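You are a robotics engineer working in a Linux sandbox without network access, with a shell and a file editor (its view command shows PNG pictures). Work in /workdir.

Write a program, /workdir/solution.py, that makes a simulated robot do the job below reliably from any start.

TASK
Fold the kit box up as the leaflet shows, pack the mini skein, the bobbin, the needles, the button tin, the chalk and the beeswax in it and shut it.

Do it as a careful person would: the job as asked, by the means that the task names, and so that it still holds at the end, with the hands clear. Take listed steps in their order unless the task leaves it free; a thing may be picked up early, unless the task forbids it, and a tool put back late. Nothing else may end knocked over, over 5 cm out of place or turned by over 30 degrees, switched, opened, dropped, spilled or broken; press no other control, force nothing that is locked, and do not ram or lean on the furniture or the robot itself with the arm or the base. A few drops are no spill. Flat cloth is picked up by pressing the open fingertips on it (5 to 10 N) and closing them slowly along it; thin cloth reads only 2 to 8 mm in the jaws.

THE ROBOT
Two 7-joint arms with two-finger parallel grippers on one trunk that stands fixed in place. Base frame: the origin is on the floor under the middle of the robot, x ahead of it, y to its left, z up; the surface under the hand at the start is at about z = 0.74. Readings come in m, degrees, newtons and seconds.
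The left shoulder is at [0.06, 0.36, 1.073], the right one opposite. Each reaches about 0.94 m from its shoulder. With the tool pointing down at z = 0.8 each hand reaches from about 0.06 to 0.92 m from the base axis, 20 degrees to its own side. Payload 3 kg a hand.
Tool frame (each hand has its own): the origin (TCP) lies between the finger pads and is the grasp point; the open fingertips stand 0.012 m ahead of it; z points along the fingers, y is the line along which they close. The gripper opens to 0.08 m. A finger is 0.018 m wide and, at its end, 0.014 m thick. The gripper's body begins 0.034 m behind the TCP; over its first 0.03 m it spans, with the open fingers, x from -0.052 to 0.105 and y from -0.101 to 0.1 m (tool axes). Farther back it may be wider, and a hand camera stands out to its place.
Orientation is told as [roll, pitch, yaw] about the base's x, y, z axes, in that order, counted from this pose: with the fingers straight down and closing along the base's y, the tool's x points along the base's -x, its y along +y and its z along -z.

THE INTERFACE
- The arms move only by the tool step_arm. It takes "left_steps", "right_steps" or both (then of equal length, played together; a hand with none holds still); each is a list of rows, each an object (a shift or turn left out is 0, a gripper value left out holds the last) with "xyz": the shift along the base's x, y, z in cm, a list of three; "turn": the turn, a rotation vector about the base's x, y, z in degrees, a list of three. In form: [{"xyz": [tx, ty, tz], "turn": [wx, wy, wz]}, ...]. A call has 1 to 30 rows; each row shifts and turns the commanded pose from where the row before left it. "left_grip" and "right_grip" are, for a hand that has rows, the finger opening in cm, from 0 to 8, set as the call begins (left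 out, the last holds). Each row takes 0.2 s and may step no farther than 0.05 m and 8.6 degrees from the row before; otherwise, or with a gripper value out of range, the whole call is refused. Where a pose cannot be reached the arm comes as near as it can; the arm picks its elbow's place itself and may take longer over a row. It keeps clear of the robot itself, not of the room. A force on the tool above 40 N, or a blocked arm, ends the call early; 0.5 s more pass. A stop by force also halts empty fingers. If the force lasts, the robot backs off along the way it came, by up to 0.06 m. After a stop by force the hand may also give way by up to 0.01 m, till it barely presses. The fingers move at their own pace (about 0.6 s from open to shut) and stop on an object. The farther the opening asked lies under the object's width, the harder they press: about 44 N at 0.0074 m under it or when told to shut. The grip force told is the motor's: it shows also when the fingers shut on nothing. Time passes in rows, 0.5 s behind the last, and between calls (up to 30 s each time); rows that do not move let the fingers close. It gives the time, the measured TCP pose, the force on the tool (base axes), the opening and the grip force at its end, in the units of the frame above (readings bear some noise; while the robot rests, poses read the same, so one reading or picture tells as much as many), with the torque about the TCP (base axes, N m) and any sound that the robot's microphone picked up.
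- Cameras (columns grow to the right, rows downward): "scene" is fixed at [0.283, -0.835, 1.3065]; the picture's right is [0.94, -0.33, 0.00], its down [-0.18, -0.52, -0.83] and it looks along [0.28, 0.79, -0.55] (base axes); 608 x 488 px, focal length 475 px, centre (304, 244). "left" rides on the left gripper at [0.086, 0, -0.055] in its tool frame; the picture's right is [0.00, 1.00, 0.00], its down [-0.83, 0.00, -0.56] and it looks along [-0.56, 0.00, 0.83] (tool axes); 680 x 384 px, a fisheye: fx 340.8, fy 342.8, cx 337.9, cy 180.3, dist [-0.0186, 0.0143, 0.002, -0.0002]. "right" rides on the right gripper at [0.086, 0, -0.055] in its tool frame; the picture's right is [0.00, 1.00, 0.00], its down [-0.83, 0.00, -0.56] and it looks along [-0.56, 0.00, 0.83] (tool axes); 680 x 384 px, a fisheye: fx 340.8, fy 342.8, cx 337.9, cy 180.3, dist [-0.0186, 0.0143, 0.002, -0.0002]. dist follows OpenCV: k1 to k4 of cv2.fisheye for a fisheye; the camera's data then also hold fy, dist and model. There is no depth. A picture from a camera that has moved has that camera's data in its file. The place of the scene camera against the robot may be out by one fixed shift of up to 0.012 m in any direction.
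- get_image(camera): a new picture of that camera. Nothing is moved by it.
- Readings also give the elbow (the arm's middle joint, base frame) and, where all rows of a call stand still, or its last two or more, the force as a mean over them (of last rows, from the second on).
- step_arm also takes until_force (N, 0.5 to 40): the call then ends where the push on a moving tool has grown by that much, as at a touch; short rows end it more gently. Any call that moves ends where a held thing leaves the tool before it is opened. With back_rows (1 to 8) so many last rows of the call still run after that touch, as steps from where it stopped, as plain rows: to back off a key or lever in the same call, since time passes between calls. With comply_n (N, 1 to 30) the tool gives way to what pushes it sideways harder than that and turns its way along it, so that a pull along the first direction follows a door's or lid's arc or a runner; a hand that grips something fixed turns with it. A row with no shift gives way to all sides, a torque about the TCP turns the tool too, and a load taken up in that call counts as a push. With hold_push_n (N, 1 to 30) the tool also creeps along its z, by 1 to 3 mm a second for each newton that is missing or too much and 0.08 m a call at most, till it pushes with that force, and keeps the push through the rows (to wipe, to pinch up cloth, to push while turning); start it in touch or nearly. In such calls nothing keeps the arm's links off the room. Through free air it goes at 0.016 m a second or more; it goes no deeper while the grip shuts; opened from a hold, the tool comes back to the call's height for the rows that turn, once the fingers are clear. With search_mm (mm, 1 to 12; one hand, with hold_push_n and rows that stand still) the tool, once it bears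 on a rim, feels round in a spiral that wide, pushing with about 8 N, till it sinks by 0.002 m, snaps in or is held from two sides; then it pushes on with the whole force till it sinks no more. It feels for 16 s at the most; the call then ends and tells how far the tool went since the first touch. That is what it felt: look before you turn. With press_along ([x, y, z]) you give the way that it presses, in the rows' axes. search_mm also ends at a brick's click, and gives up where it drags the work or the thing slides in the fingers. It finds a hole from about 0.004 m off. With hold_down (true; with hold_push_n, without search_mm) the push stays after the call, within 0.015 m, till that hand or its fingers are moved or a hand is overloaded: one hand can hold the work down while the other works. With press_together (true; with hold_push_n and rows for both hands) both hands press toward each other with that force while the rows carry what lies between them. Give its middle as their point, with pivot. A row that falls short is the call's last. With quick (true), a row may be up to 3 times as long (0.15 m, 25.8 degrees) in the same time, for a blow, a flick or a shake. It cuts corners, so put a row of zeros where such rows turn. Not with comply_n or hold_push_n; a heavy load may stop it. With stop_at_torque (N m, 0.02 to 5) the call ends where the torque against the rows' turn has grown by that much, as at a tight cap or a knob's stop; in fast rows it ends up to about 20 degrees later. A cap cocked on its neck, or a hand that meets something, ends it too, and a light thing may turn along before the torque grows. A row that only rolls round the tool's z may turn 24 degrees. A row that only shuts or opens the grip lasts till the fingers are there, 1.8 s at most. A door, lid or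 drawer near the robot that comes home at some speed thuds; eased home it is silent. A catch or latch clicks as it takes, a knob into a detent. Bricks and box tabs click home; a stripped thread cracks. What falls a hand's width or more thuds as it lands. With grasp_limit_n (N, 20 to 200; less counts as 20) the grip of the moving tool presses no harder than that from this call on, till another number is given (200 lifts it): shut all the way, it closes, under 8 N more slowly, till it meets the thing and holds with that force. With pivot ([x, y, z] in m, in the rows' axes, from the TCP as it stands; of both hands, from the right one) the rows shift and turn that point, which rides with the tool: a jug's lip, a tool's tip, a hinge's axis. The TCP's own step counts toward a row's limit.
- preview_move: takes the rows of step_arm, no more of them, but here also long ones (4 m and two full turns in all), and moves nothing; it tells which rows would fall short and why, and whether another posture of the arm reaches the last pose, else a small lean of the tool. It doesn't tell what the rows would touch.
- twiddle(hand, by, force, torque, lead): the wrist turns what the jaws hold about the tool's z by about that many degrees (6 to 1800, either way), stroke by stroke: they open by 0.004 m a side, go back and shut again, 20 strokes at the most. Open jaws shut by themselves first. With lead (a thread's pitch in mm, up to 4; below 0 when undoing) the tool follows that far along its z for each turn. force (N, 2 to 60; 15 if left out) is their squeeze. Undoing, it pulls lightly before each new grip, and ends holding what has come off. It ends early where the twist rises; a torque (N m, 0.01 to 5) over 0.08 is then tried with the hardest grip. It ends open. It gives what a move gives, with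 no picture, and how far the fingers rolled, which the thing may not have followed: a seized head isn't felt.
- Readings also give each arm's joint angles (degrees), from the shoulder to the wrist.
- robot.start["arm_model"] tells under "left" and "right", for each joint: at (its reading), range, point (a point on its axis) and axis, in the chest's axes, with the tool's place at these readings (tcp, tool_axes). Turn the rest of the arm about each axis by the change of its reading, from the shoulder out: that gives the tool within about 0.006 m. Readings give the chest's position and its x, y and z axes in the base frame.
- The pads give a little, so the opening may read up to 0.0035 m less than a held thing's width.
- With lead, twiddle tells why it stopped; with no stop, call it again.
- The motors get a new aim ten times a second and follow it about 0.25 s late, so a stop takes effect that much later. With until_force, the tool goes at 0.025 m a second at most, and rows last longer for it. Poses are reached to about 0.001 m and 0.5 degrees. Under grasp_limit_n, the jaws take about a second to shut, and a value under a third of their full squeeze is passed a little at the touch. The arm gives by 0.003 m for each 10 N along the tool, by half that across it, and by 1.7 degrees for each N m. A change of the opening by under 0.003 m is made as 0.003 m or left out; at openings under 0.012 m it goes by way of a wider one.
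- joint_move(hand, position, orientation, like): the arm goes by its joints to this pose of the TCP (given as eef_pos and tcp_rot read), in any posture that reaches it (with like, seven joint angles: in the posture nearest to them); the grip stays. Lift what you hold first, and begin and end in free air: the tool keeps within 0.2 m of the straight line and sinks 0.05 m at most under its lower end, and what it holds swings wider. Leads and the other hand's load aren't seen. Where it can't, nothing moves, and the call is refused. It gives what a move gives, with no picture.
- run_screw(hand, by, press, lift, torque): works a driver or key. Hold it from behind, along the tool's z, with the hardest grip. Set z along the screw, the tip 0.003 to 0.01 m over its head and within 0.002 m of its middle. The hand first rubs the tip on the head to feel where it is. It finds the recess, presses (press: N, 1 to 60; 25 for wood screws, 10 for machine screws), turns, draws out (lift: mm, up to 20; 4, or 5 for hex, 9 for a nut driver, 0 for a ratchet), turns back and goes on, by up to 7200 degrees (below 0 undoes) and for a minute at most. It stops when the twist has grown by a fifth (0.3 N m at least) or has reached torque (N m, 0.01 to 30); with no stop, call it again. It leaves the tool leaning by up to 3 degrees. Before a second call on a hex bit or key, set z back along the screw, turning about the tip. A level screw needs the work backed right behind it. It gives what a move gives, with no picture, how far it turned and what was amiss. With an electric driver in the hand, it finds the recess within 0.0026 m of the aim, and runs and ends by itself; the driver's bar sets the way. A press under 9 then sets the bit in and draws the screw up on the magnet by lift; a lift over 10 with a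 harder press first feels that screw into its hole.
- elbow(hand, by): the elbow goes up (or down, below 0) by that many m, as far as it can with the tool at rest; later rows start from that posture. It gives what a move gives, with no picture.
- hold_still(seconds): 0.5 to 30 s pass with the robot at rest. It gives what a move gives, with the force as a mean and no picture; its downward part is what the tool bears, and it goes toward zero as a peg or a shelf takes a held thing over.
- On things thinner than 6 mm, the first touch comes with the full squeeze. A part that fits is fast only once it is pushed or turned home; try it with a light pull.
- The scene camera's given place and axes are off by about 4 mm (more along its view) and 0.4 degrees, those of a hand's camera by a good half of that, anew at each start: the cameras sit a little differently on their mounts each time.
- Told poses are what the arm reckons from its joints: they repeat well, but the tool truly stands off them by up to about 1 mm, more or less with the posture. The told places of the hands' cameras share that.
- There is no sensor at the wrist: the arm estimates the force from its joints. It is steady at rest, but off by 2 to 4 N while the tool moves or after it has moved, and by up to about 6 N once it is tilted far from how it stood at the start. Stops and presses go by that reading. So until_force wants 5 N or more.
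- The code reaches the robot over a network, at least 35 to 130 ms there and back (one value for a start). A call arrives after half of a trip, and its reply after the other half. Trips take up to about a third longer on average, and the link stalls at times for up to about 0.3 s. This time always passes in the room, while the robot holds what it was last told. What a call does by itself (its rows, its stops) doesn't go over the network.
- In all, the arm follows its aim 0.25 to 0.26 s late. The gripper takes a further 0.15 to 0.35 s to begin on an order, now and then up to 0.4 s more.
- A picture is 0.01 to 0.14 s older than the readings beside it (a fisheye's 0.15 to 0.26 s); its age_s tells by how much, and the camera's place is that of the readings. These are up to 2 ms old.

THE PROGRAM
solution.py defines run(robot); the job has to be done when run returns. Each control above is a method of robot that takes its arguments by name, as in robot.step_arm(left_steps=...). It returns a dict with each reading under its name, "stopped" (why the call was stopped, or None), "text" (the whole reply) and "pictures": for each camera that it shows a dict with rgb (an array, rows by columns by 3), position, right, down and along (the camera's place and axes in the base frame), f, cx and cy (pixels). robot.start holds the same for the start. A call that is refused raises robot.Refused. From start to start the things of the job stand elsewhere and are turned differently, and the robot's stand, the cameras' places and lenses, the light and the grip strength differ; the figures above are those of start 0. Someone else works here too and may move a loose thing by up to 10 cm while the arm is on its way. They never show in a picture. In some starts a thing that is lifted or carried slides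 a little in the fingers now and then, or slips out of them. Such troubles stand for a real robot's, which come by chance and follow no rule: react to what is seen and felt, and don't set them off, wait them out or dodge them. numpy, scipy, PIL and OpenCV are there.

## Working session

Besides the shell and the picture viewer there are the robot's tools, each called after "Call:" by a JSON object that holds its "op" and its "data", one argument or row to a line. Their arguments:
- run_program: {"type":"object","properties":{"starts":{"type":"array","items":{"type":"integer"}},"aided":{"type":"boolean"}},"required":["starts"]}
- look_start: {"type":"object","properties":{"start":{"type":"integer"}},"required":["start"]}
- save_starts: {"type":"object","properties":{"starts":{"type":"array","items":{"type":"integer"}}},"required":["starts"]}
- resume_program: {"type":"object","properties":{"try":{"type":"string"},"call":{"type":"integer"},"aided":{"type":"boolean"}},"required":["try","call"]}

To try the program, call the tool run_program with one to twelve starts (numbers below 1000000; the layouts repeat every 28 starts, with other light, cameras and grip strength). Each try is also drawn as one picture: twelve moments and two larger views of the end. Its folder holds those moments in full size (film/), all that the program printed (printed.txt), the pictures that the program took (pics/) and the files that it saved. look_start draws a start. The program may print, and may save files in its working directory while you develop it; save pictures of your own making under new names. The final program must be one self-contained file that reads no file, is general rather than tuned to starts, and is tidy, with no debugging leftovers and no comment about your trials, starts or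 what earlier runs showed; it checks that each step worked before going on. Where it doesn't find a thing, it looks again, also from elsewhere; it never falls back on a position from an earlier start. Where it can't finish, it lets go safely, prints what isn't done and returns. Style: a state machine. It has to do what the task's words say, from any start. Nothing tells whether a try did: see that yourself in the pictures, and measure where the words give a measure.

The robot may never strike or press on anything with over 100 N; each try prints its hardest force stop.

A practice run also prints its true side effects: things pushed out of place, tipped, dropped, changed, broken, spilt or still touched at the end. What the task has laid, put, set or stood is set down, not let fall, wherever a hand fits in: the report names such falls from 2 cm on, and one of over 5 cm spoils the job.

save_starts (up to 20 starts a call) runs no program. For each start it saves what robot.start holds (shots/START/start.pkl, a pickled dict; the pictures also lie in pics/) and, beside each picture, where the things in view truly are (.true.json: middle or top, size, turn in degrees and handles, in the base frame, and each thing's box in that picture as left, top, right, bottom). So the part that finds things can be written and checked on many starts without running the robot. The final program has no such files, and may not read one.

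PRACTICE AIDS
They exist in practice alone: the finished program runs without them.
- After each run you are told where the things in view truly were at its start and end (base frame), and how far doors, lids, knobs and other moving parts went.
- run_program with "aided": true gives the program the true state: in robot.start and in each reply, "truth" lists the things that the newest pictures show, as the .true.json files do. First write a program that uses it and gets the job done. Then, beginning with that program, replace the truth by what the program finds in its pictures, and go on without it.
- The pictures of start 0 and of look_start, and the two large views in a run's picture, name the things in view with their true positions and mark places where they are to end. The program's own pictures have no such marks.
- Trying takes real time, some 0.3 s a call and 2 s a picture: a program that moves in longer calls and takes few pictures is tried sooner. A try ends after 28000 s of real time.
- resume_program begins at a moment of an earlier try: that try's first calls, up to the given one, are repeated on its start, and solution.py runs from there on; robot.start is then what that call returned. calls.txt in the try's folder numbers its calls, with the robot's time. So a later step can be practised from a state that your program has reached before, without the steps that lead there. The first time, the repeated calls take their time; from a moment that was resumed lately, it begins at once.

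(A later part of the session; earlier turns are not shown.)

```bash
cd /workdir && cat src/d_job.py
```

```text
# ----------------------------------------------------------------------------------- looking

SUPPORT = 0.7        # the share of the box's border that has to be where it is expected
IN_SHAPE, HALF_HIDDEN = 0.003, 0.009   # misfits of a thing in full view and of one in the box
LOOKOUTS = (0.32, 0.5, 0.4)


class Eyes:
    """Keeps track of the box, the things and the table with the two hand cameras."""

    def __init__(self, arms):
        self.arms = arms
        self.mounts = dict.fromkeys(HANDS, np.zeros(6))
        self.table_colours = dict.fromkeys(HANDS)
        self.box = Box(Frame(), {})
        self.things = {}
        self.table = None
        self.lookouts = 0

    def develop(self, hand, shot):
        picture = Picture(hand, shot, self.mounts[hand], self.table_colours[hand])
        self.table_colours[hand] = picture.table
        return picture

    def picture(self, hand):
        return self.develop(hand, self.arms.call("get_image", camera=hand)["pictures"][hand])

    def overlook(self, hands=HANDS):
        """Pictures of the table from high up, each time from another place."""
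        x = LOOKOUTS[self.lookouts % len(LOOKOUTS)]
        self.lookouts += 1
        for hand in hands:
            pose = at(x, {LEFT: 0.3, RIGHT: -0.15}[hand], TABLE_Z + 0.33, tool())
            fly(self.arms, hand, self.arms.frame.pose_from_base(pose))
        self.arms.move({hand: [self.arms.aimed(hand)] * 2 for hand in hands}, dict.fromkeys(hands, 0.08))
        return [self.picture(hand) for hand in hands]

    def in_tray(self, thing):
        return np.all(np.abs(self.box.frame.from_base([*thing.place, 0])[:2]) < HALF_U)

    def note_things(self, pictures):
        """Takes each thing's nearest sighting on the table."""
        edge = self.table.edge if self.table else 0.2
        sightings = [thing for picture in pictures for thing in spot_things(picture)
                     if thing.misfit < IN_SHAPE and thing.distance < 0.8
                     and thing.place[0] > edge and -0.6 < thing.place[1] < 0.65]
        found = {thing.name: thing for thing in sorted(sightings, key=lambda thing: -thing.distance)}
        self.things.update(found)
        return found

    def search_things(self):
        self.note_things(self.overlook([LEFT]))
        go_home(self.arms, [LEFT])
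        self.note_things([self.picture(LEFT)])

    def survey(self):
        """Finds the flat blank, the cameras' true places on the hands, the things and the table."""
        pictures = self.overlook() + [self.develop(hand, self.arms.robot.start["pictures"][hand]) for hand in HANDS]
        self.box = search_table(self.box, pictures)
        self.arms.frame = self.box.frame
        go_home(self.arms)
        pictures += [self.picture(hand) for hand in HANDS]
        mounts = dict(self.mounts)
        self.box, support = fit_box(self.box, pictures, [], mounts)
        if support < SUPPORT:
            raise Setback("the flat box is not in sight")
        self.mounts = mounts
        self.note_things(pictures)
        self.table = Table(pictures, self.box, self.things.values())
        self.arms.turning_y = self.table.end - 0.15

    def refit(self, box, pictures, doubtful):
        for name in doubtful:
            box = search_angle(box, name, pictures)
        return fit_box(box, pictures, [name for name, angle in box.angles.items() if angle or name in doubtful])

    def track_box(self, pictures, doubtful=()):
        """Updates the box from these pictures; tells whether it is about where it was."""
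        box, support = self.refit(self.box, pictures, doubtful)
        if support < SUPPORT:
            box, support = self.refit(search_table(self.box, pictures), pictures, doubtful)
        if support < SUPPORT:
            box, support = self.refit(box, pictures, list(PANELS)[1:])
        if support < SUPPORT:
            raise Setback("the box is not in sight")
        stayed = box.frame.distance(self.box.frame) < 0.04
        self.box, self.arms.frame = box, box.frame
        return stayed

    def find_box(self, *doubtful):
        """Looks at the box from both ends and measures the creases in doubt."""
        self.box = Box(self.arms.frame, self.box.angles)
        for _ in range(3):
            go_home(self.arms)
            try:
                if self.track_box([self.picture(hand) for hand in HANDS], doubtful):
                    return self.box.angles
            except Setback:
                self.track_box(self.overlook(), doubtful)
        raise Setback("the box does not keep its place")

    def expect(self, angles):
        self.box = self.box.folded(angles)


# ----------------------------------------------------------------------------------- the job

UPRIGHT = 84
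LEAST_ROOM = 0.004
ROLLED = {"front wall": 90, "wall top": 82, "inner wall": 98}
SHUT = {"back wall": 89, "lid": 92, "flap": 88}


class Job:
    """A state machine. A state looks whether its step is done and then names the next state;
    else it does some of that step and stays. A setback also keeps it in its state."""

    def __init__(self, robot):
        self.arms = Arms(robot)
        self.eyes = Eyes(self.arms)
        self.packed = set()
        self.latched = False
        self.states = {  # what is left to do in each, and how often it may be entered
            self.survey: ("find the box and the things", 4),
            self.place_blank: ("lay the flat box where the hands can work on it", 7),
            self.fold_sides: ("fold the side walls up", 8),
            self.fold_front_ears: ("fold the front ears in", 5),
            self.fold_front: ("fold the front wall and lock its tabs", 6),
            self.fold_back: ("fold the back ears, the back wall and the flap", 6),
            self.fold_wings: ("fold the lid's wings", 8),
            self.pack: ("pack the things", 24),
            self.shut: ("shut the lid", 5),
        }

    def run(self, state):
        entries = dict.fromkeys(self.states, 0)
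        while state and entries[state] < self.states[state][1]:
            entries[state] += 1
            try:
                state = state()
            except Setback as setback:
                print(f"Setback while trying to {self.states[state][0]}: {setback}")
                self.recover()
        if state:
            order = list(self.states)
            print("Not done:", "; ".join(self.states[each][0] for each in order[order.index(state):]))
        else:
            print("The box is folded, packed and shut.")

    def recover(self):
        for _ in range(3):
            try:
                return back_off(self.arms)
            except Setback as setback:
                print(f"Setback while backing off: {setback}")

    def place_for(self, room):
        loose = [thing for thing in self.eyes.things.values() if thing.name not in self.packed]
        return work_place(self.eyes.table, loose, room)

    def survey(self):
        if not self.eyes.table:
            self.eyes.survey()
        else:
            self.eyes.search_things()
        return self.place_blank if len(self.eyes.things) == len(KINDS) or self.eyes.lookouts > 2 else self.survey

    def place_blank(self):
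        self.eyes.find_box()
        frame, goal = self.arms.frame, self.place_for(SIDES_ROOM)
        if frame.distance(goal) < 0.015:
            return self.fold_sides
        drag_blank(self.arms, [frame.toward(goal, share) for share in (0.4, 0.8, 1.12)])
        self.arms.frame = goal
        return self.place_blank

    def fold_sides(self):
        names = {side: panel_name(side, "wall") for side in (NEAR, FAR)}
        angles = self.eyes.find_box(*names.values())
        for side, name in names.items():
            if angles[name] < UPRIGHT:
                SideFold(self.arms, side, HALF_U, WALL, 0, angles[names[-side]] < 45).run(angles[name], 147, 15)
                self.eyes.expect({name: 87})
                return self.fold_sides
        return self.fold_front_ears

    def ears_out(self, end):
        names = {side: panel_name(side, "ear", end) for side in (FAR, NEAR)}
        angles = self.eyes.find_box(*names.values())
        return [side for side, name in names.items() if angles[name] < 60]

    def fold_front_ears(self):
        sides = self.ears_out(FRONT)
        for side in sides:
            fold_ear(self.arms, side, FRONT)
            self.eyes.expect({panel_name(side, "ear", FRONT): 92})
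            slide_tray(self.arms, self.place_for(EAR_ROOM), HANDS)
            leave_wall(self.arms, RIGHT)
        return self.fold_front_ears if sides else self.fold_front

    def fold_front(self):
        angles = self.eyes.find_box(*ROLLED)
        if self.latched and angles["front wall"] > 80 and angles["inner wall"] > 80:
            return self.fold_back
        self.latched = False
        take_wall(self.arms, RIGHT, FAR, BACK)
        slide_tray(self.arms, self.place_for(FRONT_ROOM), [RIGHT])
        self.arms.travel(LEFT, before_front(), 0)
        self.arms.set_grip(LEFT, 2 * HALF_OPEN, rows=1)
        if angles["front wall"] < 30:
            raise_front(self.arms)
        self.eyes.expect({"front wall": 44})
        roll_front(self.arms)
        latch_front(self.arms)
        self.latched = True
        self.eyes.expect(ROLLED)
        leave_wall(self.arms, RIGHT)
        slide_tray(self.arms, self.place_for(BACK_ROOM), [LEFT])
        leave_front(self.arms)
        return self.fold_front

    def fold_back(self):
        for side in self.ears_out(BACK):
            fold_ear(self.arms, side, BACK)
            self.eyes.expect({panel_name(side, "ear", BACK): 92})
            leave_wall(self.arms, LEFT)
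            return self.fold_back
        if self.eyes.box.angles["flap"] and self.eyes.find_box("flap")["flap"] > 30:
            return self.fold_wings
        take_wall(self.arms, LEFT, FAR, FRONT)
        raise_lid(self.arms)
        self.eyes.expect({"back wall": 1, "flap": 50})
        return self.fold_back

    def fold_wings(self):
        names = {side: panel_name(side, "wing") for side in (NEAR, FAR)}
        angles = self.eyes.find_box(*names.values())
        for side, name in names.items():
            if angles[name] < 89:
                SideFold(self.arms, side, LID_U, WING, WING_V, angles[names[-side]] < 45).run(angles[name], 162, 6)
                self.eyes.expect({name: 95})
                return self.fold_wings
        take_front(self.arms)
        slide_tray(self.arms, self.place_for(PACKING_ROOM), [LEFT])
        leave_front(self.arms)
        self.eyes.find_box()
        return self.pack

    def pack(self):
        waiting = [name for name in KINDS if name not in self.packed]
        if not waiting:
            self.check_contents()
            return self.shut if len(self.packed) == len(KINDS) else self.pack
        if waiting[0] in self.eyes.things:
            self.fetch(waiting[0])
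        else:
            self.eyes.search_things()
        return self.pack

    def plan(self, thing):
        others = [other for other in self.eyes.things.values() if other.name != thing.name]
        return plan_grasp(self.arms, thing, others, self.eyes.table)

    def free_yaw(self, thing):
        """The yaw that turns the hand's camera away from the room's wall or else the leaflet."""
        return 90 if thing.place[1] > self.arms.turning_y else 0

    def hover_over(self, name):
        """Takes the left hand over a thing until a close look finds it under the open jaws."""
        for _ in range(4):
            known = self.eyes.things.pop(name)
            grasp = self.plan(known)
            fly_over(self.arms, grasp.place, grasp.yaw if grasp.hand_room > LEAST_ROOM else self.free_yaw(known))
            thing = self.eyes.note_things([self.eyes.picture(LEFT)]).get(name)
            if not thing:
                raise Setback(f"the {name} is not where it was")
            if np.linalg.norm(thing.place - known.place) < 0.02:
                return thing
        raise Setback(f"the {name} does not keep its place")

    def fetch(self, name):
        arms, eyes, kind = self.arms, self.eyes, KINDS[name]
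        thing = self.hover_over(name)
        grasp = self.plan(thing)
        if eyes.in_tray(thing) and grasp.finger_room < 0:
            self.packed.add(name)
        elif grasp.hand_room < LEAST_ROOM:
            yaw = self.free_yaw(thing)
            pull_in(arms, thing, yaw, eyes.table.end + WALL_GAP - thing.place[1] - 0.045 if yaw else 1)
            eyes.things[name] = thing._replace(place=thing.place - PULL * heading(yaw))
        else:
            pick(arms, grasp, kind.width)
            try:
                carry(arms, grasp, kind.slot[0])
                eyes.track_box([eyes.picture(RIGHT)])
                put(arms, kind.slot)
            except Setback:
                if holds_thing(arms):
                    put_back(arms)
                raise
            eyes.things[name] = thing._replace(place=arms.frame.to_base([*kind.slot, 0])[:2], yaw=arms.frame.yaw + PUT_YAW)
            self.packed.add(name)

    def check_contents(self):
        """Looks into the box, and over the table for any thing that does not show there."""
        arms, eyes = self.arms, self.eyes
        eyes.find_box()
        arms.move({RIGHT: [at(0, -0.1, 0.2, across(RIGHT))] * 3})
        seen = {thing.name for hand in HANDS for thing in spot_things(eyes.picture(hand))
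                if thing.misfit < HALF_HIDDEN and eyes.in_tray(thing)}
        if seen != self.packed:
            eyes.search_things()
            self.packed = {name for name in self.packed if name in seen or eyes.in_tray(eyes.things[name])}

    def shut(self):
        angles = self.eyes.find_box("back wall", "lid")
        if angles["back wall"] > 80 and angles["lid"] > 85:
            return None
        stand_lid(self.arms)
        self.eyes.expect({"back wall": 24})
        self.arms.move({RIGHT: [home(self.arms, RIGHT)] * 3}, {RIGHT: 0.08})
        self.eyes.track_box([self.eyes.picture(RIGHT)], ["back wall"])
        sweep_lid(self.arms, self.eyes.box.angles["back wall"] + self.eyes.box.angles["lid"])
        self.eyes.expect(SHUT)
        shut_lid(self.arms)
        return self.shut


def run(robot):
    job = Job(robot)
    job.run(job.survey)
```

```bash
cd /workdir && cat src/c_pack.py src/c_plan.py src/c_shut.py
```

```text
# ----------------------------------------------------------------------------------- packing

HOVER_Z = 0.1
CARRY_Z = 0.035      # clears the things on the table
OVER_WALL_Z = 0.075
GRASP_Z = 0.0065
RELEASE_Z = 0.0125   # the palm just clears the walls
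GRASP_MARGIN = 0.009
GENTLE_N, FIRM_N = 20, 200
TURNING_V = HALF_V + 0.09
PUT_YAW = -90
PULL = 0.04
WRIST_RANGE = -195, 105


def bearing(arms, place):
    """The direction from the left shoulder to that (u, v), in the box frame."""
    u, v = place - arms.frame.from_base(arms.chains[LEFT].points[0])[:2]
    return np.degrees(np.arctan2(v, u))


def fly_over(arms, place, yaw):
    """Takes the open left hand over that (u, v), by the joints where the way is long."""
    (tip, rotation), goal = arms.aimed(LEFT), at(*place, HOVER_Z, tool(yaw))
    if np.linalg.norm(tip - goal[0]) > 0.05 or rotation[:, 1] @ goal[1][:, 1] < cosd(30):
        fly(arms, LEFT, goal)
    arms.move({LEFT: [goal] * 3}, {LEFT: 0.08})


def pick(arms, grasp, width):
    def pose(z):
        return at(*grasp.place, z, tool(grasp.yaw))

    fly_over(arms, grasp.place, grasp.yaw)
    arms.move({LEFT: [pose(0.05), pose(0.03)]}, {LEFT: width + 2 * GRASP_MARGIN}, step=0.02)
    arms.move({LEFT: [pose(grasp.z)]}, step=0.006, until_force=12)
    arms.move({LEFT: [pose(grasp.z)] * 6}, {LEFT: 0}, grasp_limit_n=GENTLE_N)
    if not 0.7 * width < arms.opening(LEFT) < width + 0.008:
        let_go(arms)
        raise Setback("the thing is not squarely in the jaws")


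def carry(arms, grasp, u):
    """Takes the thing low over the table to the front wall, turns it there and lifts it."""
    z = CARRY_Z if grasp.place[1] > HALF_V + 0.055 else OVER_WALL_Z
    places = np.linspace(grasp.place, [u, TURNING_V], 4)
    wrist = grasp.yaw - bearing(arms, grasp.place)
    arms.move({LEFT: [at(*place, z, tool(wrist + bearing(arms, place))) for place in places]})
    arms.travel(LEFT, at(u, TURNING_V, z, tool(PUT_YAW)), 0)
    arms.move({LEFT: [at(u, HALF_V + 0.06, OVER_WALL_Z, tool(PUT_YAW))]})


def holds_thing(arms):
    return arms.opening(LEFT) > 0.015 and arms.reply["left_gripper_force"] > GENTLE_N / 4


def let_go(arms):
    pose = arms.aimed(LEFT)
    arms.move({LEFT: [pose] * 4 + [shifted(pose, dz=HOVER_Z - pose[0][2])]},
              {LEFT: min(0.08, arms.opening(LEFT) + 0.012)}, grasp_limit_n=FIRM_N)


def set_down(arms, z):
    """Lowers the thing to that height, or until it touches, and lets go."""
    pose = arms.aimed(LEFT)
    try:
        arms.move({LEFT: [shifted(pose, dz=z - pose[0][2])]}, step=0.006, until_force=10)
    except Setback:
        if not holds_thing(arms) or arms.pose(LEFT)[0][2] > 0.034:
            raise
    let_go(arms)


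def put(arms, slot):
    arms.move({LEFT: [at(*slot, z, tool(PUT_YAW)) for z in (OVER_WALL_Z, 0.036)]})
    set_down(arms, RELEASE_Z)


def put_back(arms):
    """Sets the thing down on the table before the box."""
    (u, v, z), rotation = arms.pose(LEFT)
    arms.move({LEFT: [at(u, v, OVER_WALL_Z, rotation), at(u, TURNING_V, OVER_WALL_Z, rotation)]})
    set_down(arms, GRASP_Z)


def pull_in(arms, thing, yaw, room):
    """Two fingertips go down behind a thing and draw it toward the camera's side at that yaw.
    They keep within `room` beyond its middle."""
    place, way = arms.frame.from_base([*thing.place, 0])[:2], heading(yaw)
    outline = (thing.outline() - thing.place) @ turn("z", yaw + arms.frame.yaw)[:2, :2]
    outline = np.linspace(outline, np.roll(outline, 1, axis=0), 12).reshape(-1, 2)
    behind = min(room, outline[np.abs(outline[:, 1]) > 0.011, 0].max() + FINGER + 0.006)

    def pose(along, z, lean=-12):
        return at(*place + along * way, z, turn("z", yaw) @ tool(0, lean))

    fly_over(arms, place, yaw)
    arms.move({LEFT: [pose(0, HOVER_Z), pose(behind, 0.06), pose(behind, 0.03)]}, {LEFT: 0.028})
    arms.move({LEFT: [pose(behind, 0.008), pose(behind - PULL - 0.01, 0.008)]}, step=0.006, until_force=12)
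    arms.move({LEFT: [pose(behind - PULL, 0.012), pose(behind - PULL, 0.06), pose(-PULL, HOVER_Z, 0)]})


# ---------------------------------------------------------------------------------- planning

WALL_GAP = 0.018     # between the table's end and the room's wall
LEANS_BACK = 0.03    # the leaflet, from its foot to the height of the palm
# The hand's body and its camera from above, at yaw 0.
BODY = np.array([[[-0.052, -0.101], [0.052, 0.101]], [[-0.115, -0.035], [0, 0.035]]])


def clearance(points, rectangle):
    """How far the nearest point lies outside a rectangle, given by its low and high corner."""
    return np.maximum(rectangle[0] - points, points - rectangle[1]).max(axis=1).min(initial=1)


def outlines(things):
    return np.vstack([np.zeros((0, 2))] + [thing.outline() for thing in things])


class Room(NamedTuple):
    """What a step needs of the box's place."""
    beyond: float     # free on the far side of its middle
    ahead: float      # free on the front's side of its middle
    highest_y: float  # for the arms' reach


SIDES_ROOM = Room(0.23, 0.26, -0.1)
EAR_ROOM = Room(0.195, 0.23, -0.07)
FRONT_ROOM = Room(0.195, 0.275, -0.1)
BACK_ROOM = Room(0.23, 0.143, 0.03)
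PACKING_ROOM = Room(0.21, 0.25, -0.11)


def work_place(table, things, room):
    beyond = table.obstacles[np.abs(table.obstacles[:, 1] + 0.2) < 0.35]
    x = max(min(0.5, beyond[:, 0].min(initial=1) - room.beyond), table.edge + 0.135)
    points = outlines(things)
    return Frame(x, min(room.highest_y, points[np.abs(points[:, 0] - x) < 0.2, 1].min(initial=1) - room.ahead))


class Grasp(NamedTuple):
    merit: float
    yaw: float
    z: float
    hand_room: float
    finger_room: float
    place: object     # (u, v)


def plan_grasp(arms, thing, others, table):
    """The best way to grip a thing, with the room that it leaves the hand and the fingers."""
    kind = KINDS[thing.name]
    place = arms.frame.from_base([*thing.place, 0])[:2]
    corners = np.c_[PANELS["floor"][2], np.zeros(4)]
    tray = arms.frame.to_base(np.linspace(corners, np.roll(corners, 1, axis=0), 30).reshape(-1, 3))[:, :2]
    wall = np.c_[GRID_X, np.full(len(GRID_X), table.end + WALL_GAP)]
    tall, low = np.vstack([table.obstacles + [LEANS_BACK, 0], wall]), np.vstack([tray, outlines(others)])
    reach = kind.width / 2 + GRASP_MARGIN + FINGER_THICK
    fingers = np.array([[[-FINGER, -reach], [FINGER, reach]]])

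    def grasp(yaw):
        def room(points, parts):
            return min(clearance((points - thing.place) @ turn("z", yaw + arms.frame.yaw)[:2, :2], part) for part in parts)

        slant = abs(arms.tcp_for(LEFT, at(*place, GRASP_Z, tool(yaw)))[1][2, 1])
        z = max(GRASP_Z if room(tray, BODY) > 0.004 else RELEASE_Z - 0.001, 0.002 + slant * reach)
        hand, finger = room(tall, BODY), room(low, fingers)
        merit = 3 * min(hand, 0.02) + min(finger, 0.012) - z - 0.03 * slant - 2e-5 * abs(yaw - PUT_YAW)
        return Grasp(merit, yaw, z, hand, finger, place)

    yaws = thing.yaw - arms.frame.yaw + np.arange(-540, 361, kind.symmetry)
    wrist = yaws - bearing(arms, place)
    return max(map(grasp, yaws[(WRIST_RANGE[0] < wrist) & (wrist < WRIST_RANGE[1])]))


# ---------------------------------------------------------------------------------- shutting

def front_finger(v, z, lean):
    """The left hand's shut fingers before the front wall."""
    return at(0, v, z, across(LEFT, lean))


def lid_finger(wall, lid, reach, lean=35):
    """The right hand's shut fingers on the lid's outer face, or under its end while it is low."""
    total = wall + lid
    if total + lean < 90:
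        place = lid_point(wall, lid, LID, 0.002) - 0.011 * heading(lean) - 0.02 * heading(90 + lean)
    else:
        place = lid_point(wall, lid, reach, 0.002 + FINGER * abs(sind(total + lean)))
    return at(0, *place, across(RIGHT, lean))


def bar_front(arms, **along):
    arms.move({LEFT: [front_finger(0.13, CLEAR_Z, 10), front_finger(0.125, 0.04, 25), front_finger(0.117, 0.04, 25)],
               **along}, {LEFT: 0})


def stand_lid(arms):
    """Holds the lid up by its flap until the crease keeps it high enough for a hand to get under."""
    def grip(wall):
        return flap_grip(wall, max(0, wall - 45))

    arms.set_grip(RIGHT, 0.08, rows=1)
    bar_front(arms, right=[shifted(grip(0), dv=-0.01, dz=0.09), shifted(grip(0), dv=-0.01)])
    arms.move({RIGHT: [grip(0)] * 7}, {RIGHT: 0})
    if not 0.001 < arms.opening(RIGHT) < 0.006:
        raise Setback("the flap is not in the jaws")
    arms.move({RIGHT: [grip(wall) for wall in (*range(5, 95, 5), 90, 90)]}, step=0.025)
    arms.wait(10)
    arms.move({RIGHT: [grip(wall) for wall in range(85, 35, -5)]}, step=0.025)
    arms.move({RIGHT: [grip(40)] * 3 + [shifted(grip(40), dz=0.065)]}, {RIGHT: 0.05})


def sweep_lid(arms, wall):
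    """The right hand gets under the lid, stands it up and slides down its back."""
    under = lid_finger(wall - 4, 0, LID)
    arms.move({RIGHT: [shifted(under, dv=-0.08, dz=0.17), shifted(under, dv=-0.07), under]}, {RIGHT: 0})
    arms.move({RIGHT: [lid_finger(angle, 3, LID - 0.02) for angle in np.linspace(wall, 85, 7)]
               + [lid_finger(88, 3, reach) for reach in (0.16, 0.1, 0.055, 0.055)]}, step=0.02)


def shut_lid(arms):
    """The right hand pushes the lid over from behind, close to its crease so that the back wall
    stays up. The left one bars the tray's way, then tucks the flap in behind the front wall."""
    def push(lid):
        return lid_finger(np.interp(lid, [60, 76], [91, 90]), lid, 0.055, np.interp(lid, [10, 50], [35, 10]))

    def tuck(lid, flap, reach, gap=0.0):
        # The fingers' corner rubs up the flap's face. That keeps the lid against the right hand,
        # whose friction holds the tray in place.
        way = 90 - lid - flap
        corner = lid_point(90, lid) + reach * heading(way) + (HALF_CARD + gap) * heading(way + 90)
        v, z = corner + FINGER * heading(-20)
        return front_finger(v, max(z, 0.066), 20)

    arms.move({RIGHT: [push(lid) for lid in range(6, 58, 2)]}, step=0.007)
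    arms.move({LEFT: [front_finger(*place) for place in ((0.14, 0.045, 22), (0.16, 0.06, 15), (0.165, 0.08, 15))],
               RIGHT: [push(lid) for lid in (57, 60, 66, 72, 72)]})
    arms.move({LEFT: [front_finger(0.165, 0.125, 20), tuck(70, 48, 0.037, 0.02)]})
    arms.move({LEFT: [tuck(70, flap, np.interp(flap, [45, 90], [0.037, 0.022])) for flap in range(45, 115, 5)]}, step=0.005)
    lids = [*range(73, 85), 84, 84]
    arms.move({LEFT: [tuck(lid - 2, 190 - lid, 0.02) for lid in lids], RIGHT: [push(lid) for lid in lids]})
    arms.move({LEFT: [front_finger(0.14, 0.075, 20), front_finger(0.16, 0.12, 10), home(arms, LEFT)]})
    arms.move({RIGHT: [push(lid) for lid in range(85, 94)]})
    arms.wait(10)
    arms.move({RIGHT: [shifted(push(93), dz=0.015)]}, step=0.004)
    arms.move({RIGHT: [shifted(push(93), dv=-0.03, dz=0.08), home(arms, RIGHT)]})
```

```bash
cd /workdir && cat src/b_vision.py src/b_vision2.py
```

```text
# ---------------------------------------------------------------------------------- pictures

GRID = 0.004
GRID_X, GRID_Y = np.arange(0.1, 1.1, GRID), np.arange(-0.8, 0.7, GRID)
TABLE_GRID = np.stack(np.meshgrid(GRID_X, GRID_Y, [TABLE_Z], indexing="ij"), -1)[:, :, 0]
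CARD_WARMTH = 0.26
BLEED = 0.5          # pixels by which blur spreads the card's colour


class Picture:
    """A hand camera's picture, taken with open jaws. Its colours are the log ratios warmth
    (red to blue), green and light, each less that of the table top."""

    def __init__(self, hand, shot, mount, table=None):
        self.hand = hand
        self.told = np.array(shot["position"]), np.array([shot["right"], shot["down"], shot["along"]])
        self.focal, self.centre = np.array([shot["f"], shot["fy"]]), np.array([shot["cx"], shot["cy"]])
        self.lens = np.polynomial.Polynomial([1, *shot["dist"]])
        self.correct(mount)
        red, green, blue = cv2.split(np.log(cv2.GaussianBlur(shot["rgb"].astype(np.float32), (0, 0), 1) + 4))
        colours = np.dstack([red - blue, green - (red + blue) / 2, (red + green + blue) / 3])
        right, down = np.abs(np.indices(red.shape).T - self.centre[::-1]).T[::-1] / self.focal[:, None, None]
        down[:int(self.centre[1])] = 0
        self.valid = ~((right > 0.29) & (down > np.where(right < 0.64, 0.2, 0.36)))
        samples = self.from_above(colours)[np.outer(np.abs(GRID_X - 0.62) < 0.2, np.abs(GRID_Y) < 0.5)]
        samples = samples[np.isfinite(samples[:, 0])]
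        warmth = np.percentile(samples[:, 0], 15) if table is None else table[0]
        self.table = np.median(samples[np.abs(samples[:, 0] - warmth) < 0.07], axis=0)
        self.colours = colours - self.table
        warmth = self.colours[..., 0]
        self.card = np.interp(warmth, [0.1, 0.28, 0.55, 0.7], [-1, 1, 1, -1]).astype(np.float32) * self.valid

    def correct(self, mount):
        """Applies the shift and turn by which the camera sits off its told place."""
        position, axes = self.told
        self.position = position + mount[:3] @ axes
        self.axes = Rotation.from_rotvec(mount[3:]).as_matrix() @ axes

    def project(self, points):
        local = (points - self.position) @ self.axes.T
        radius = np.linalg.norm(local[..., :2], axis=-1, keepdims=True) + 1e-9
        angle = np.minimum(np.arctan2(radius, local[..., 2:]), 1.5)
        return self.centre + self.focal * local[..., :2] / radius * angle * self.lens(angle ** 2)

    def rays(self, pixels):
        """Unit directions in the camera's axes."""
        flat = (pixels - self.centre) / self.focal
        angle = radius = np.linalg.norm(flat, axis=-1, keepdims=True) + 1e-9
        for _ in range(6):
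            angle = radius / self.lens(angle ** 2)
        return np.concatenate([flat / radius * np.sin(angle), np.cos(angle)], axis=-1)

    def onto_table(self, ways):
        return (self.position + ways * (TABLE_Z - self.position[2]) / np.minimum(ways[..., 2:], -1e-3))[..., :2]

    @staticmethod
    def sample(image, pixels):
        return cv2.remap(image, pixels.astype(np.float32), None, cv2.INTER_LINEAR)

    def shows(self, pixels):
        return self.sample(self.valid.astype(np.float32), pixels) > 0.99

    def from_above(self, image):
        """The image as it falls on the table grid, with NaN where nothing is seen."""
        pixels = self.project(TABLE_GRID)
        view = self.sample(image, pixels)
        view[~self.shows(pixels)] = np.nan
        return view


# ----------------------------------------------------------------------------------- the box

def mirrored(*half):
    return [*half, *[(-u, v) for u, v in half[::-1]]]


def panel_name(side, part, end=None):
    return " ".join(filter(None, [{NEAR: "near", FAR: "far"}[side], {FRONT: "front", BACK: "back"}.get(end), part]))


def blank_panels():
    """Each panel's parent, the way from its crease outward, and its outline in the flat blank,
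    which begins on the crease."""
    top, inner = HALF_V + WALL, HALF_V + WALL + WALL_TOP
    lid, edge, rim = -HALF_V - BACK_WALL, HALF_U + WALL, LID_U + WING
    panels = {
        "floor": (None, (0, 0), mirrored((HALF_U, -HALF_V), (HALF_U, HALF_V))),
        "front wall": ("floor", (0, 1), mirrored((HALF_U, HALF_V), (HALF_U, top))),
        "wall top": ("front wall", (0, 1), mirrored((HALF_U, top), (HALF_U, inner))),
        "inner wall": ("wall top", (0, 1), mirrored((0.0975, inner), (0.0975, inner + INNER))),
        "back wall": ("floor", (0, -1), mirrored((HALF_U, -HALF_V), (HALF_U, lid))),
        "lid": ("back wall", (0, -1), mirrored((LID_U, lid), (LID_U, -LID_END))),
        "flap": ("lid", (0, -1), mirrored((0.092, -LID_END), (0.08, -LID_END - FLAP))),
    }
    wall = [(HALF_U, -EAR_V), (HALF_U, EAR_V), (edge, EAR_V), (edge, -EAR_V)]
    ear = [(0.1045, EAR_V), (0.152, EAR_V), (0.152, 0.142), (0.143, 0.163), (0.1045, 0.163)]
    wing = [(LID_U, -0.166), (0.113, -0.171), (0.128, -0.187), (rim, -0.214), (rim, -0.337), (LID_U, -0.355)]
    for side in (NEAR, FAR):
        panels[panel_name(side, "wall")] = "floor", (side, 0), np.multiply(wall, (side, 1))
        panels[panel_name(side, "wing")] = "lid", (side, 0), np.multiply(wing, (side, 1))
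        for end in (FRONT, BACK):
            panels[panel_name(side, "ear", end)] = panel_name(side, "wall"), (0, end), np.multiply(ear, (side, end))
    return panels


PANELS = blank_panels()


def rim_points():
    """Points round both faces of every panel, as rows of panel, place and way along the rim."""
    rims = []
    for index, (_, _, outline) in enumerate(PANELS.values()):
        for z in (-HALF_CARD, HALF_CARD):
            rim = []
            for start, way in zip(outline, np.roll(outline, -1, axis=0) - outline):
                length = np.linalg.norm(way)
                rim += [(index, *(start + way * share), z, *way / length, 0)
                        for share in np.linspace(0, 1, 1 + int(length / 0.008), endpoint=False)]
            rims.append(np.array(rim))
    return np.vstack(rims), np.cumsum([len(rim) for rim in rims])[:-1]


RIMS, RIM_ENDS = rim_points()


class Box:
    """Where the box lies and how far each crease is folded, in degrees."""

    def __init__(self, frame, angles):
        self.frame, self.angles = frame, {name: angles.get(name, 0.0) for name in PANELS}

    def folded(self, angles):
        return Box(self.frame, {**self.angles, **angles})

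    def rims(self):
        """The rim points and the ways along the rim, in the base frame."""
        swings = Rotation.from_rotvec([np.array([dv, -du, 0]) * self.angles[name]
                                       for name, (_, (du, dv), _) in PANELS.items()], degrees=True).as_matrix()
        places = {None: (self.frame.axes, self.frame.to_base([0, 0, HALF_CARD]))}
        for (name, (parent, _, outline)), swing in zip(PANELS.items(), swings):
            rotation, shift = places[parent]
            crease = np.array([*outline[0], 0])
            places[name] = rotation @ swing, shift + rotation @ (crease - swing @ crease)
        rotations, shifts = (np.array([places[name][k] for name in PANELS])[RIMS[:, 0].astype(int)] for k in (0, 1))
        return np.einsum("nij,nj->ni", rotations, RIMS[:, 1:4]) + shifts, np.einsum("nij,nj->ni", rotations, RIMS[:, 4:])


def silhouette(pixels, shape):
    mask = np.zeros(shape, np.uint8)
    for face in np.split(np.round(16 * pixels).astype(np.int32), RIM_ENDS):
        cv2.fillPoly(mask, [face], 1, shift=4)
    return mask


def overlap(box, pictures):
    """Card less bare ground within the box's silhouettes, in pixels."""
    points = box.rims()[0]
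    return sum(float(picture.card[silhouette(picture.project(points), picture.card.shape) > 0].sum())
               for picture in pictures)


def search_table(box, pictures):
    """The box of that shape where its footprint covers the most card."""
    card = np.nansum([picture.from_above(picture.card) for picture in pictures], axis=0).clip(-1, 1)
    middle = 115

    def match(yaw):
        points = Box(Frame(0, 0, yaw), box.angles).rims()[0]
        footprint = silhouette(points[:, 1::-1] / GRID + middle, (2 * middle + 1,) * 2)
        cover = cv2.filter2D(card, -1, footprint.astype(np.float32), borderType=cv2.BORDER_CONSTANT)
        row, column = np.unravel_index(cover.argmax(), cover.shape)
        return cover.max(), GRID_X[row], GRID_Y[column], yaw

    return Box(Frame(*max(map(match, range(-60, 61, 2)))[1:]), box.angles)


def search_angle(box, name, pictures):
    """The box with that crease at its best angle; where nothing tells, it stays as it was."""
    expected = box.angles[name]
    angle = max([expected, *range(0, 105, 4)],
                key=lambda angle: overlap(box.folded({name: angle}), pictures) - 4 * abs(angle - expected))
    return box.folded({name: angle})


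def trace_outline(box, picture, reach):
    """Looks for the card's border within `reach` pixels of the silhouette's. Gives the rim
    points where it is found, the rays to it, and how many rim points were tried."""
    points, ways = box.rims()
    pixels = picture.project(points)
    along = picture.project(points + 0.001 * ways) - pixels
    normals = along[:, ::-1] * [1, -1] / (np.linalg.norm(along, axis=1, keepdims=True) + 1e-9)
    mask = silhouette(pixels, picture.card.shape).astype(np.float32)

    def lines(offsets, chosen=slice(None)):
        return pixels[chosen, None] + normals[chosen, None] * np.array(offsets)[:, None]

    normals *= np.where(np.diff(picture.sample(mask, lines([-3, 3]))) < 0, 1, -1)
    on_border = (picture.sample(mask, lines([-6, -3, -1, 1.7, 4, 7])) > 0.5) == [1, 1, 1, 0, 0, 0]
    chosen = np.flatnonzero(on_border.all(axis=1) & picture.shows(lines([-reach - 4, reach + 4])).all(axis=1))
    if not len(chosen):
        return chosen, np.zeros((0, 3)), 0
    offsets = np.arange(-reach - 4, reach + 4.1, 0.5)
    profiles = picture.sample(picture.colours[..., 0].copy(), lines(offsets, chosen)).clip(0, CARD_WARMTH + 0.04)
    steps = cv2.filter2D(profiles, -1, np.linspace(1, -1, 13)[None] / 3.5)[:, 8:-8]
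    best = (steps * (1 - 0.3 * (offsets[8:-8] / reach) ** 2)).argmax(axis=1)
    found = (steps[np.arange(len(chosen)), best] > 0.06) & (best > 0) & (best < steps.shape[1] - 1)
    borders = pixels[chosen] + normals[chosen] * (offsets[8 + best, None] - BLEED)
    return chosen[found], picture.rays(borders[found]), len(chosen)


def fit_box(box, pictures, creases, mounts=None):
    """Fits the place and those creases to the card's border, and with `mounts` the cameras'
    too. Gives the box and the share of its silhouettes' border that the pictures bear out."""
    expected = np.array([box.angles[name] for name in creases])
    values = np.r_[box.frame.x, box.frame.y, box.frame.yaw, expected, np.zeros(12 if mounts else 0)]
    spreads = np.r_[0.1, 0.1, 20, np.full(len(creases), 8), np.tile(np.repeat([0.0015, 0.003], 3), 2 if mounts else 0)]
    prior = values.copy()

    def unpack(values):
        if mounts:
            mounts.update(zip(HANDS, values[-12:].reshape(2, 6)))
            for picture in pictures:
                picture.correct(mounts[picture.hand])
        return Box(Frame(*values[:3]), {**box.angles, **dict(zip(creases, values[3:]))})

    def misses(values):
        points, ways = unpack(values).rims()
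        parts = []
        for picture, (chosen, rays, _) in zip(pictures, traces):
            sight = points[chosen] - picture.position
            normals = np.cross(rays @ picture.axes, ways[chosen])
            angles = (sight * normals).sum(axis=1) / np.linalg.norm(sight, axis=1) / np.linalg.norm(normals, axis=1)
            parts.append(angles * picture.focal[0])
        return np.concatenate(parts)

    def errors(values):
        pixels = misses(values)
        return np.r_[0.3 * pixels / (1 + (pixels / (reach / 3)) ** 2) ** 0.25, (values - prior) / spreads]

    for reach in (20, 10, 5, 5):
        traces = [trace_outline(unpack(values), picture, reach) for picture in pictures]
        values = least_squares(errors, values, x_scale=spreads, max_nfev=8).x
    return unpack(values), np.sum(np.abs(misses(values)) < 2.5) / max(60, sum(trace[2] for trace in traces))


# -------------------------------------------------------------------------------- the things

def oblong(length, width, corner=0.0):
    ways = heading(np.arange(7.5, 360, 15)).T
    return np.sign(ways) * [length / 2 - corner, width / 2 - corner] + corner * ways


class Kind(NamedTuple):
    hue: tuple        # its range in degrees, from warmth toward green
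    strength: tuple   # the range of that colour's strength
    coloured: tuple   # the heights between which it has that colour
    outline: object   # from above, as it lies between jaws that close along y
    symmetry: int     # the least turn after which it can be gripped alike
    slot: tuple       # its (u, v) in the box

    @property
    def width(self):
        return np.ptp(self.outline[:, 1])


HEXAGON = 0.02 * heading(np.arange(0, 360, 60)).T
KINDS = {
    "mini skein": Kind((135, 168), (0.5, 3), (0.006, 0.016), oblong(0.065, 0.035, 0.015), 180, (0.038, -0.0575)),
    "bobbin": Kind((-60, 9), (0.47, 0.8), (0, 0.021), oblong(0.034, 0.034, 0.017), 10, (-0.038, 0.069)),
    "needles": Kind((230, 290), (0.22, 1), (0, 0.016), oblong(0.08, 0.024), 180, (-0.038, -0.05)),
    "button tin": Kind((170, 200), (0.35, 2), (0.012, 0.018), oblong(0.046, 0.046, 0.023), 10, (-0.038, 0.021)),
    "chalk": Kind((-8, 10), (0.8, 3), (0, 0.017), oblong(0.052, 0.04), 180, (0.038, 0.0105)),
    "beeswax": Kind((10.5, 25), (0.6, 3), (0, 0.017), HEXAGON, 60, (0.038, 0.066)),
}
WAYS = heading(np.arange(0, 360, 7.5)).T


class Thing(NamedTuple):
    name: str
    place: object     # (x, y)
    yaw: float
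    misfit: float     # how far its silhouette is from the expected one, in metres
    distance: float   # from the camera

    def outline(self):
        return self.place + KINDS[self.name].outline @ turn("z", self.yaw)[:2, :2].T


def fit_thing(name, picture, pixels):
    """Fits the thing's outline to a patch's border, by how far each reaches in every direction."""
    kind = KINDS[name]
    eye, height = picture.position[:2], picture.position[2] - TABLE_Z
    shadow = ((picture.onto_table(picture.rays(pixels) @ picture.axes) - eye) @ WAYS.T).max(axis=0)
    reach = np.min([shadow * (1 - z / height) for z in kind.coloured], axis=0)
    yaws = np.arange(kind.symmetry)
    left = reach - (kind.outline @ turn("z", -yaws[:, None])[:, :2, :2] @ WAYS.T).max(axis=1)
    places = 2 * left @ WAYS / len(WAYS)
    left -= places @ WAYS.T
    best = left.std(axis=1).argmin()
    misfit = left[best].std() + 0.3 * abs(left[best].mean())
    return Thing(name, eye + places[best], float(yaws[best]), misfit, np.hypot(np.linalg.norm(places[best]), height))


def spot_things(picture):
    """Every patch of a thing's colour, fitted as that thing."""
    strength, hue = cv2.cartToPolar(picture.colours[..., 0], picture.colours[..., 1], angleInDegrees=True)
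    things = []
    for name, kind in KINDS.items():
        mask = (((hue - kind.hue[0]) % 360 < np.ptp(kind.hue)) & picture.valid
                & (kind.strength[0] < strength) & (strength < kind.strength[1])).astype(np.uint8)
        mask = cv2.morphologyEx(mask, cv2.MORPH_CLOSE, np.ones((3, 3)))
        for border in cv2.findContours(mask, cv2.RETR_EXTERNAL, cv2.CHAIN_APPROX_NONE)[0]:
            x, y, width, height = cv2.boundingRect(border)
            if mask[y:y + height, x:x + width].sum() > max(40, 0.3 * cv2.contourArea(cv2.convexHull(border))):
                things.append(fit_thing(name, picture, border[:, 0].astype(float)))
    return things


# --------------------------------------------------------------------------------- the table

def grid_cells(places):
    """(column, row) in the table grid."""
    return (places[..., 1::-1] - [GRID_Y[0], GRID_X[0]]) / GRID


def first_border(views, axis, lines, within):
    """The first of these grid lines along which the colour changes nearly everywhere."""
    changes = seen = 0
    for view in views:
        view = np.moveaxis(view, axis, 0)[:, within]
        change = np.abs(view[lines - 1] - view[lines + 1])
        changes += (change > [0.04, 0.04, 0.08]).any(axis=-1).sum(axis=1)
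        seen += np.isfinite(change[..., 0]).sum(axis=1)
    borders = lines[changes > 0.45 * seen + 10]
    if not len(borders):
        raise Setback("the table's border is not in sight")
    return borders[0]


class Table:
    """The table's front edge, its left end, where the room's wall is, and what stands on it."""

    def __init__(self, pictures, box, things):
        covered = silhouette(grid_cells(box.rims()[0]), TABLE_GRID.shape[:2])
        for thing in things:
            cv2.circle(covered, np.round(grid_cells(thing.place)).astype(int).tolist(), 13, 1, -1)
        covered = cv2.dilate(covered, np.ones((5, 5))) > 0
        views = np.array([picture.from_above(picture.colours) for picture in pictures])
        views[:, covered] = np.nan
        near = views.copy()
        near[[np.linalg.norm(TABLE_GRID - picture.position, axis=-1) > 0.6 for picture in pictures]] = np.nan
        inward = np.flatnonzero(GRID_X < box.frame.x)[:0:-1]
        self.edge = GRID_X[first_border(near, 0, inward, (GRID_Y > -0.6) & (GRID_Y < 0.45))] - GRID / 2
        outward = np.flatnonzero(GRID_Y > 0.4)[:-1]
        self.end = GRID_Y[first_border(near, 1, outward, (GRID_X > self.edge) & (GRID_X < self.edge + 0.5))] + GRID
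        bare = (np.abs(views) < [0.08, 0.08, 0.45]).all(axis=-1).any(axis=0)
        taken = np.isfinite(views[..., 0]).any(axis=0) & ~bare
        taken = cv2.morphologyEx(taken.astype(np.uint8), cv2.MORPH_OPEN, np.ones((7, 7))) > 0
        self.obstacles = TABLE_GRID[taken & (GRID_X[:, None] > self.edge + 0.1) & (GRID_Y < self.end - 0.03)][:, :2]
```

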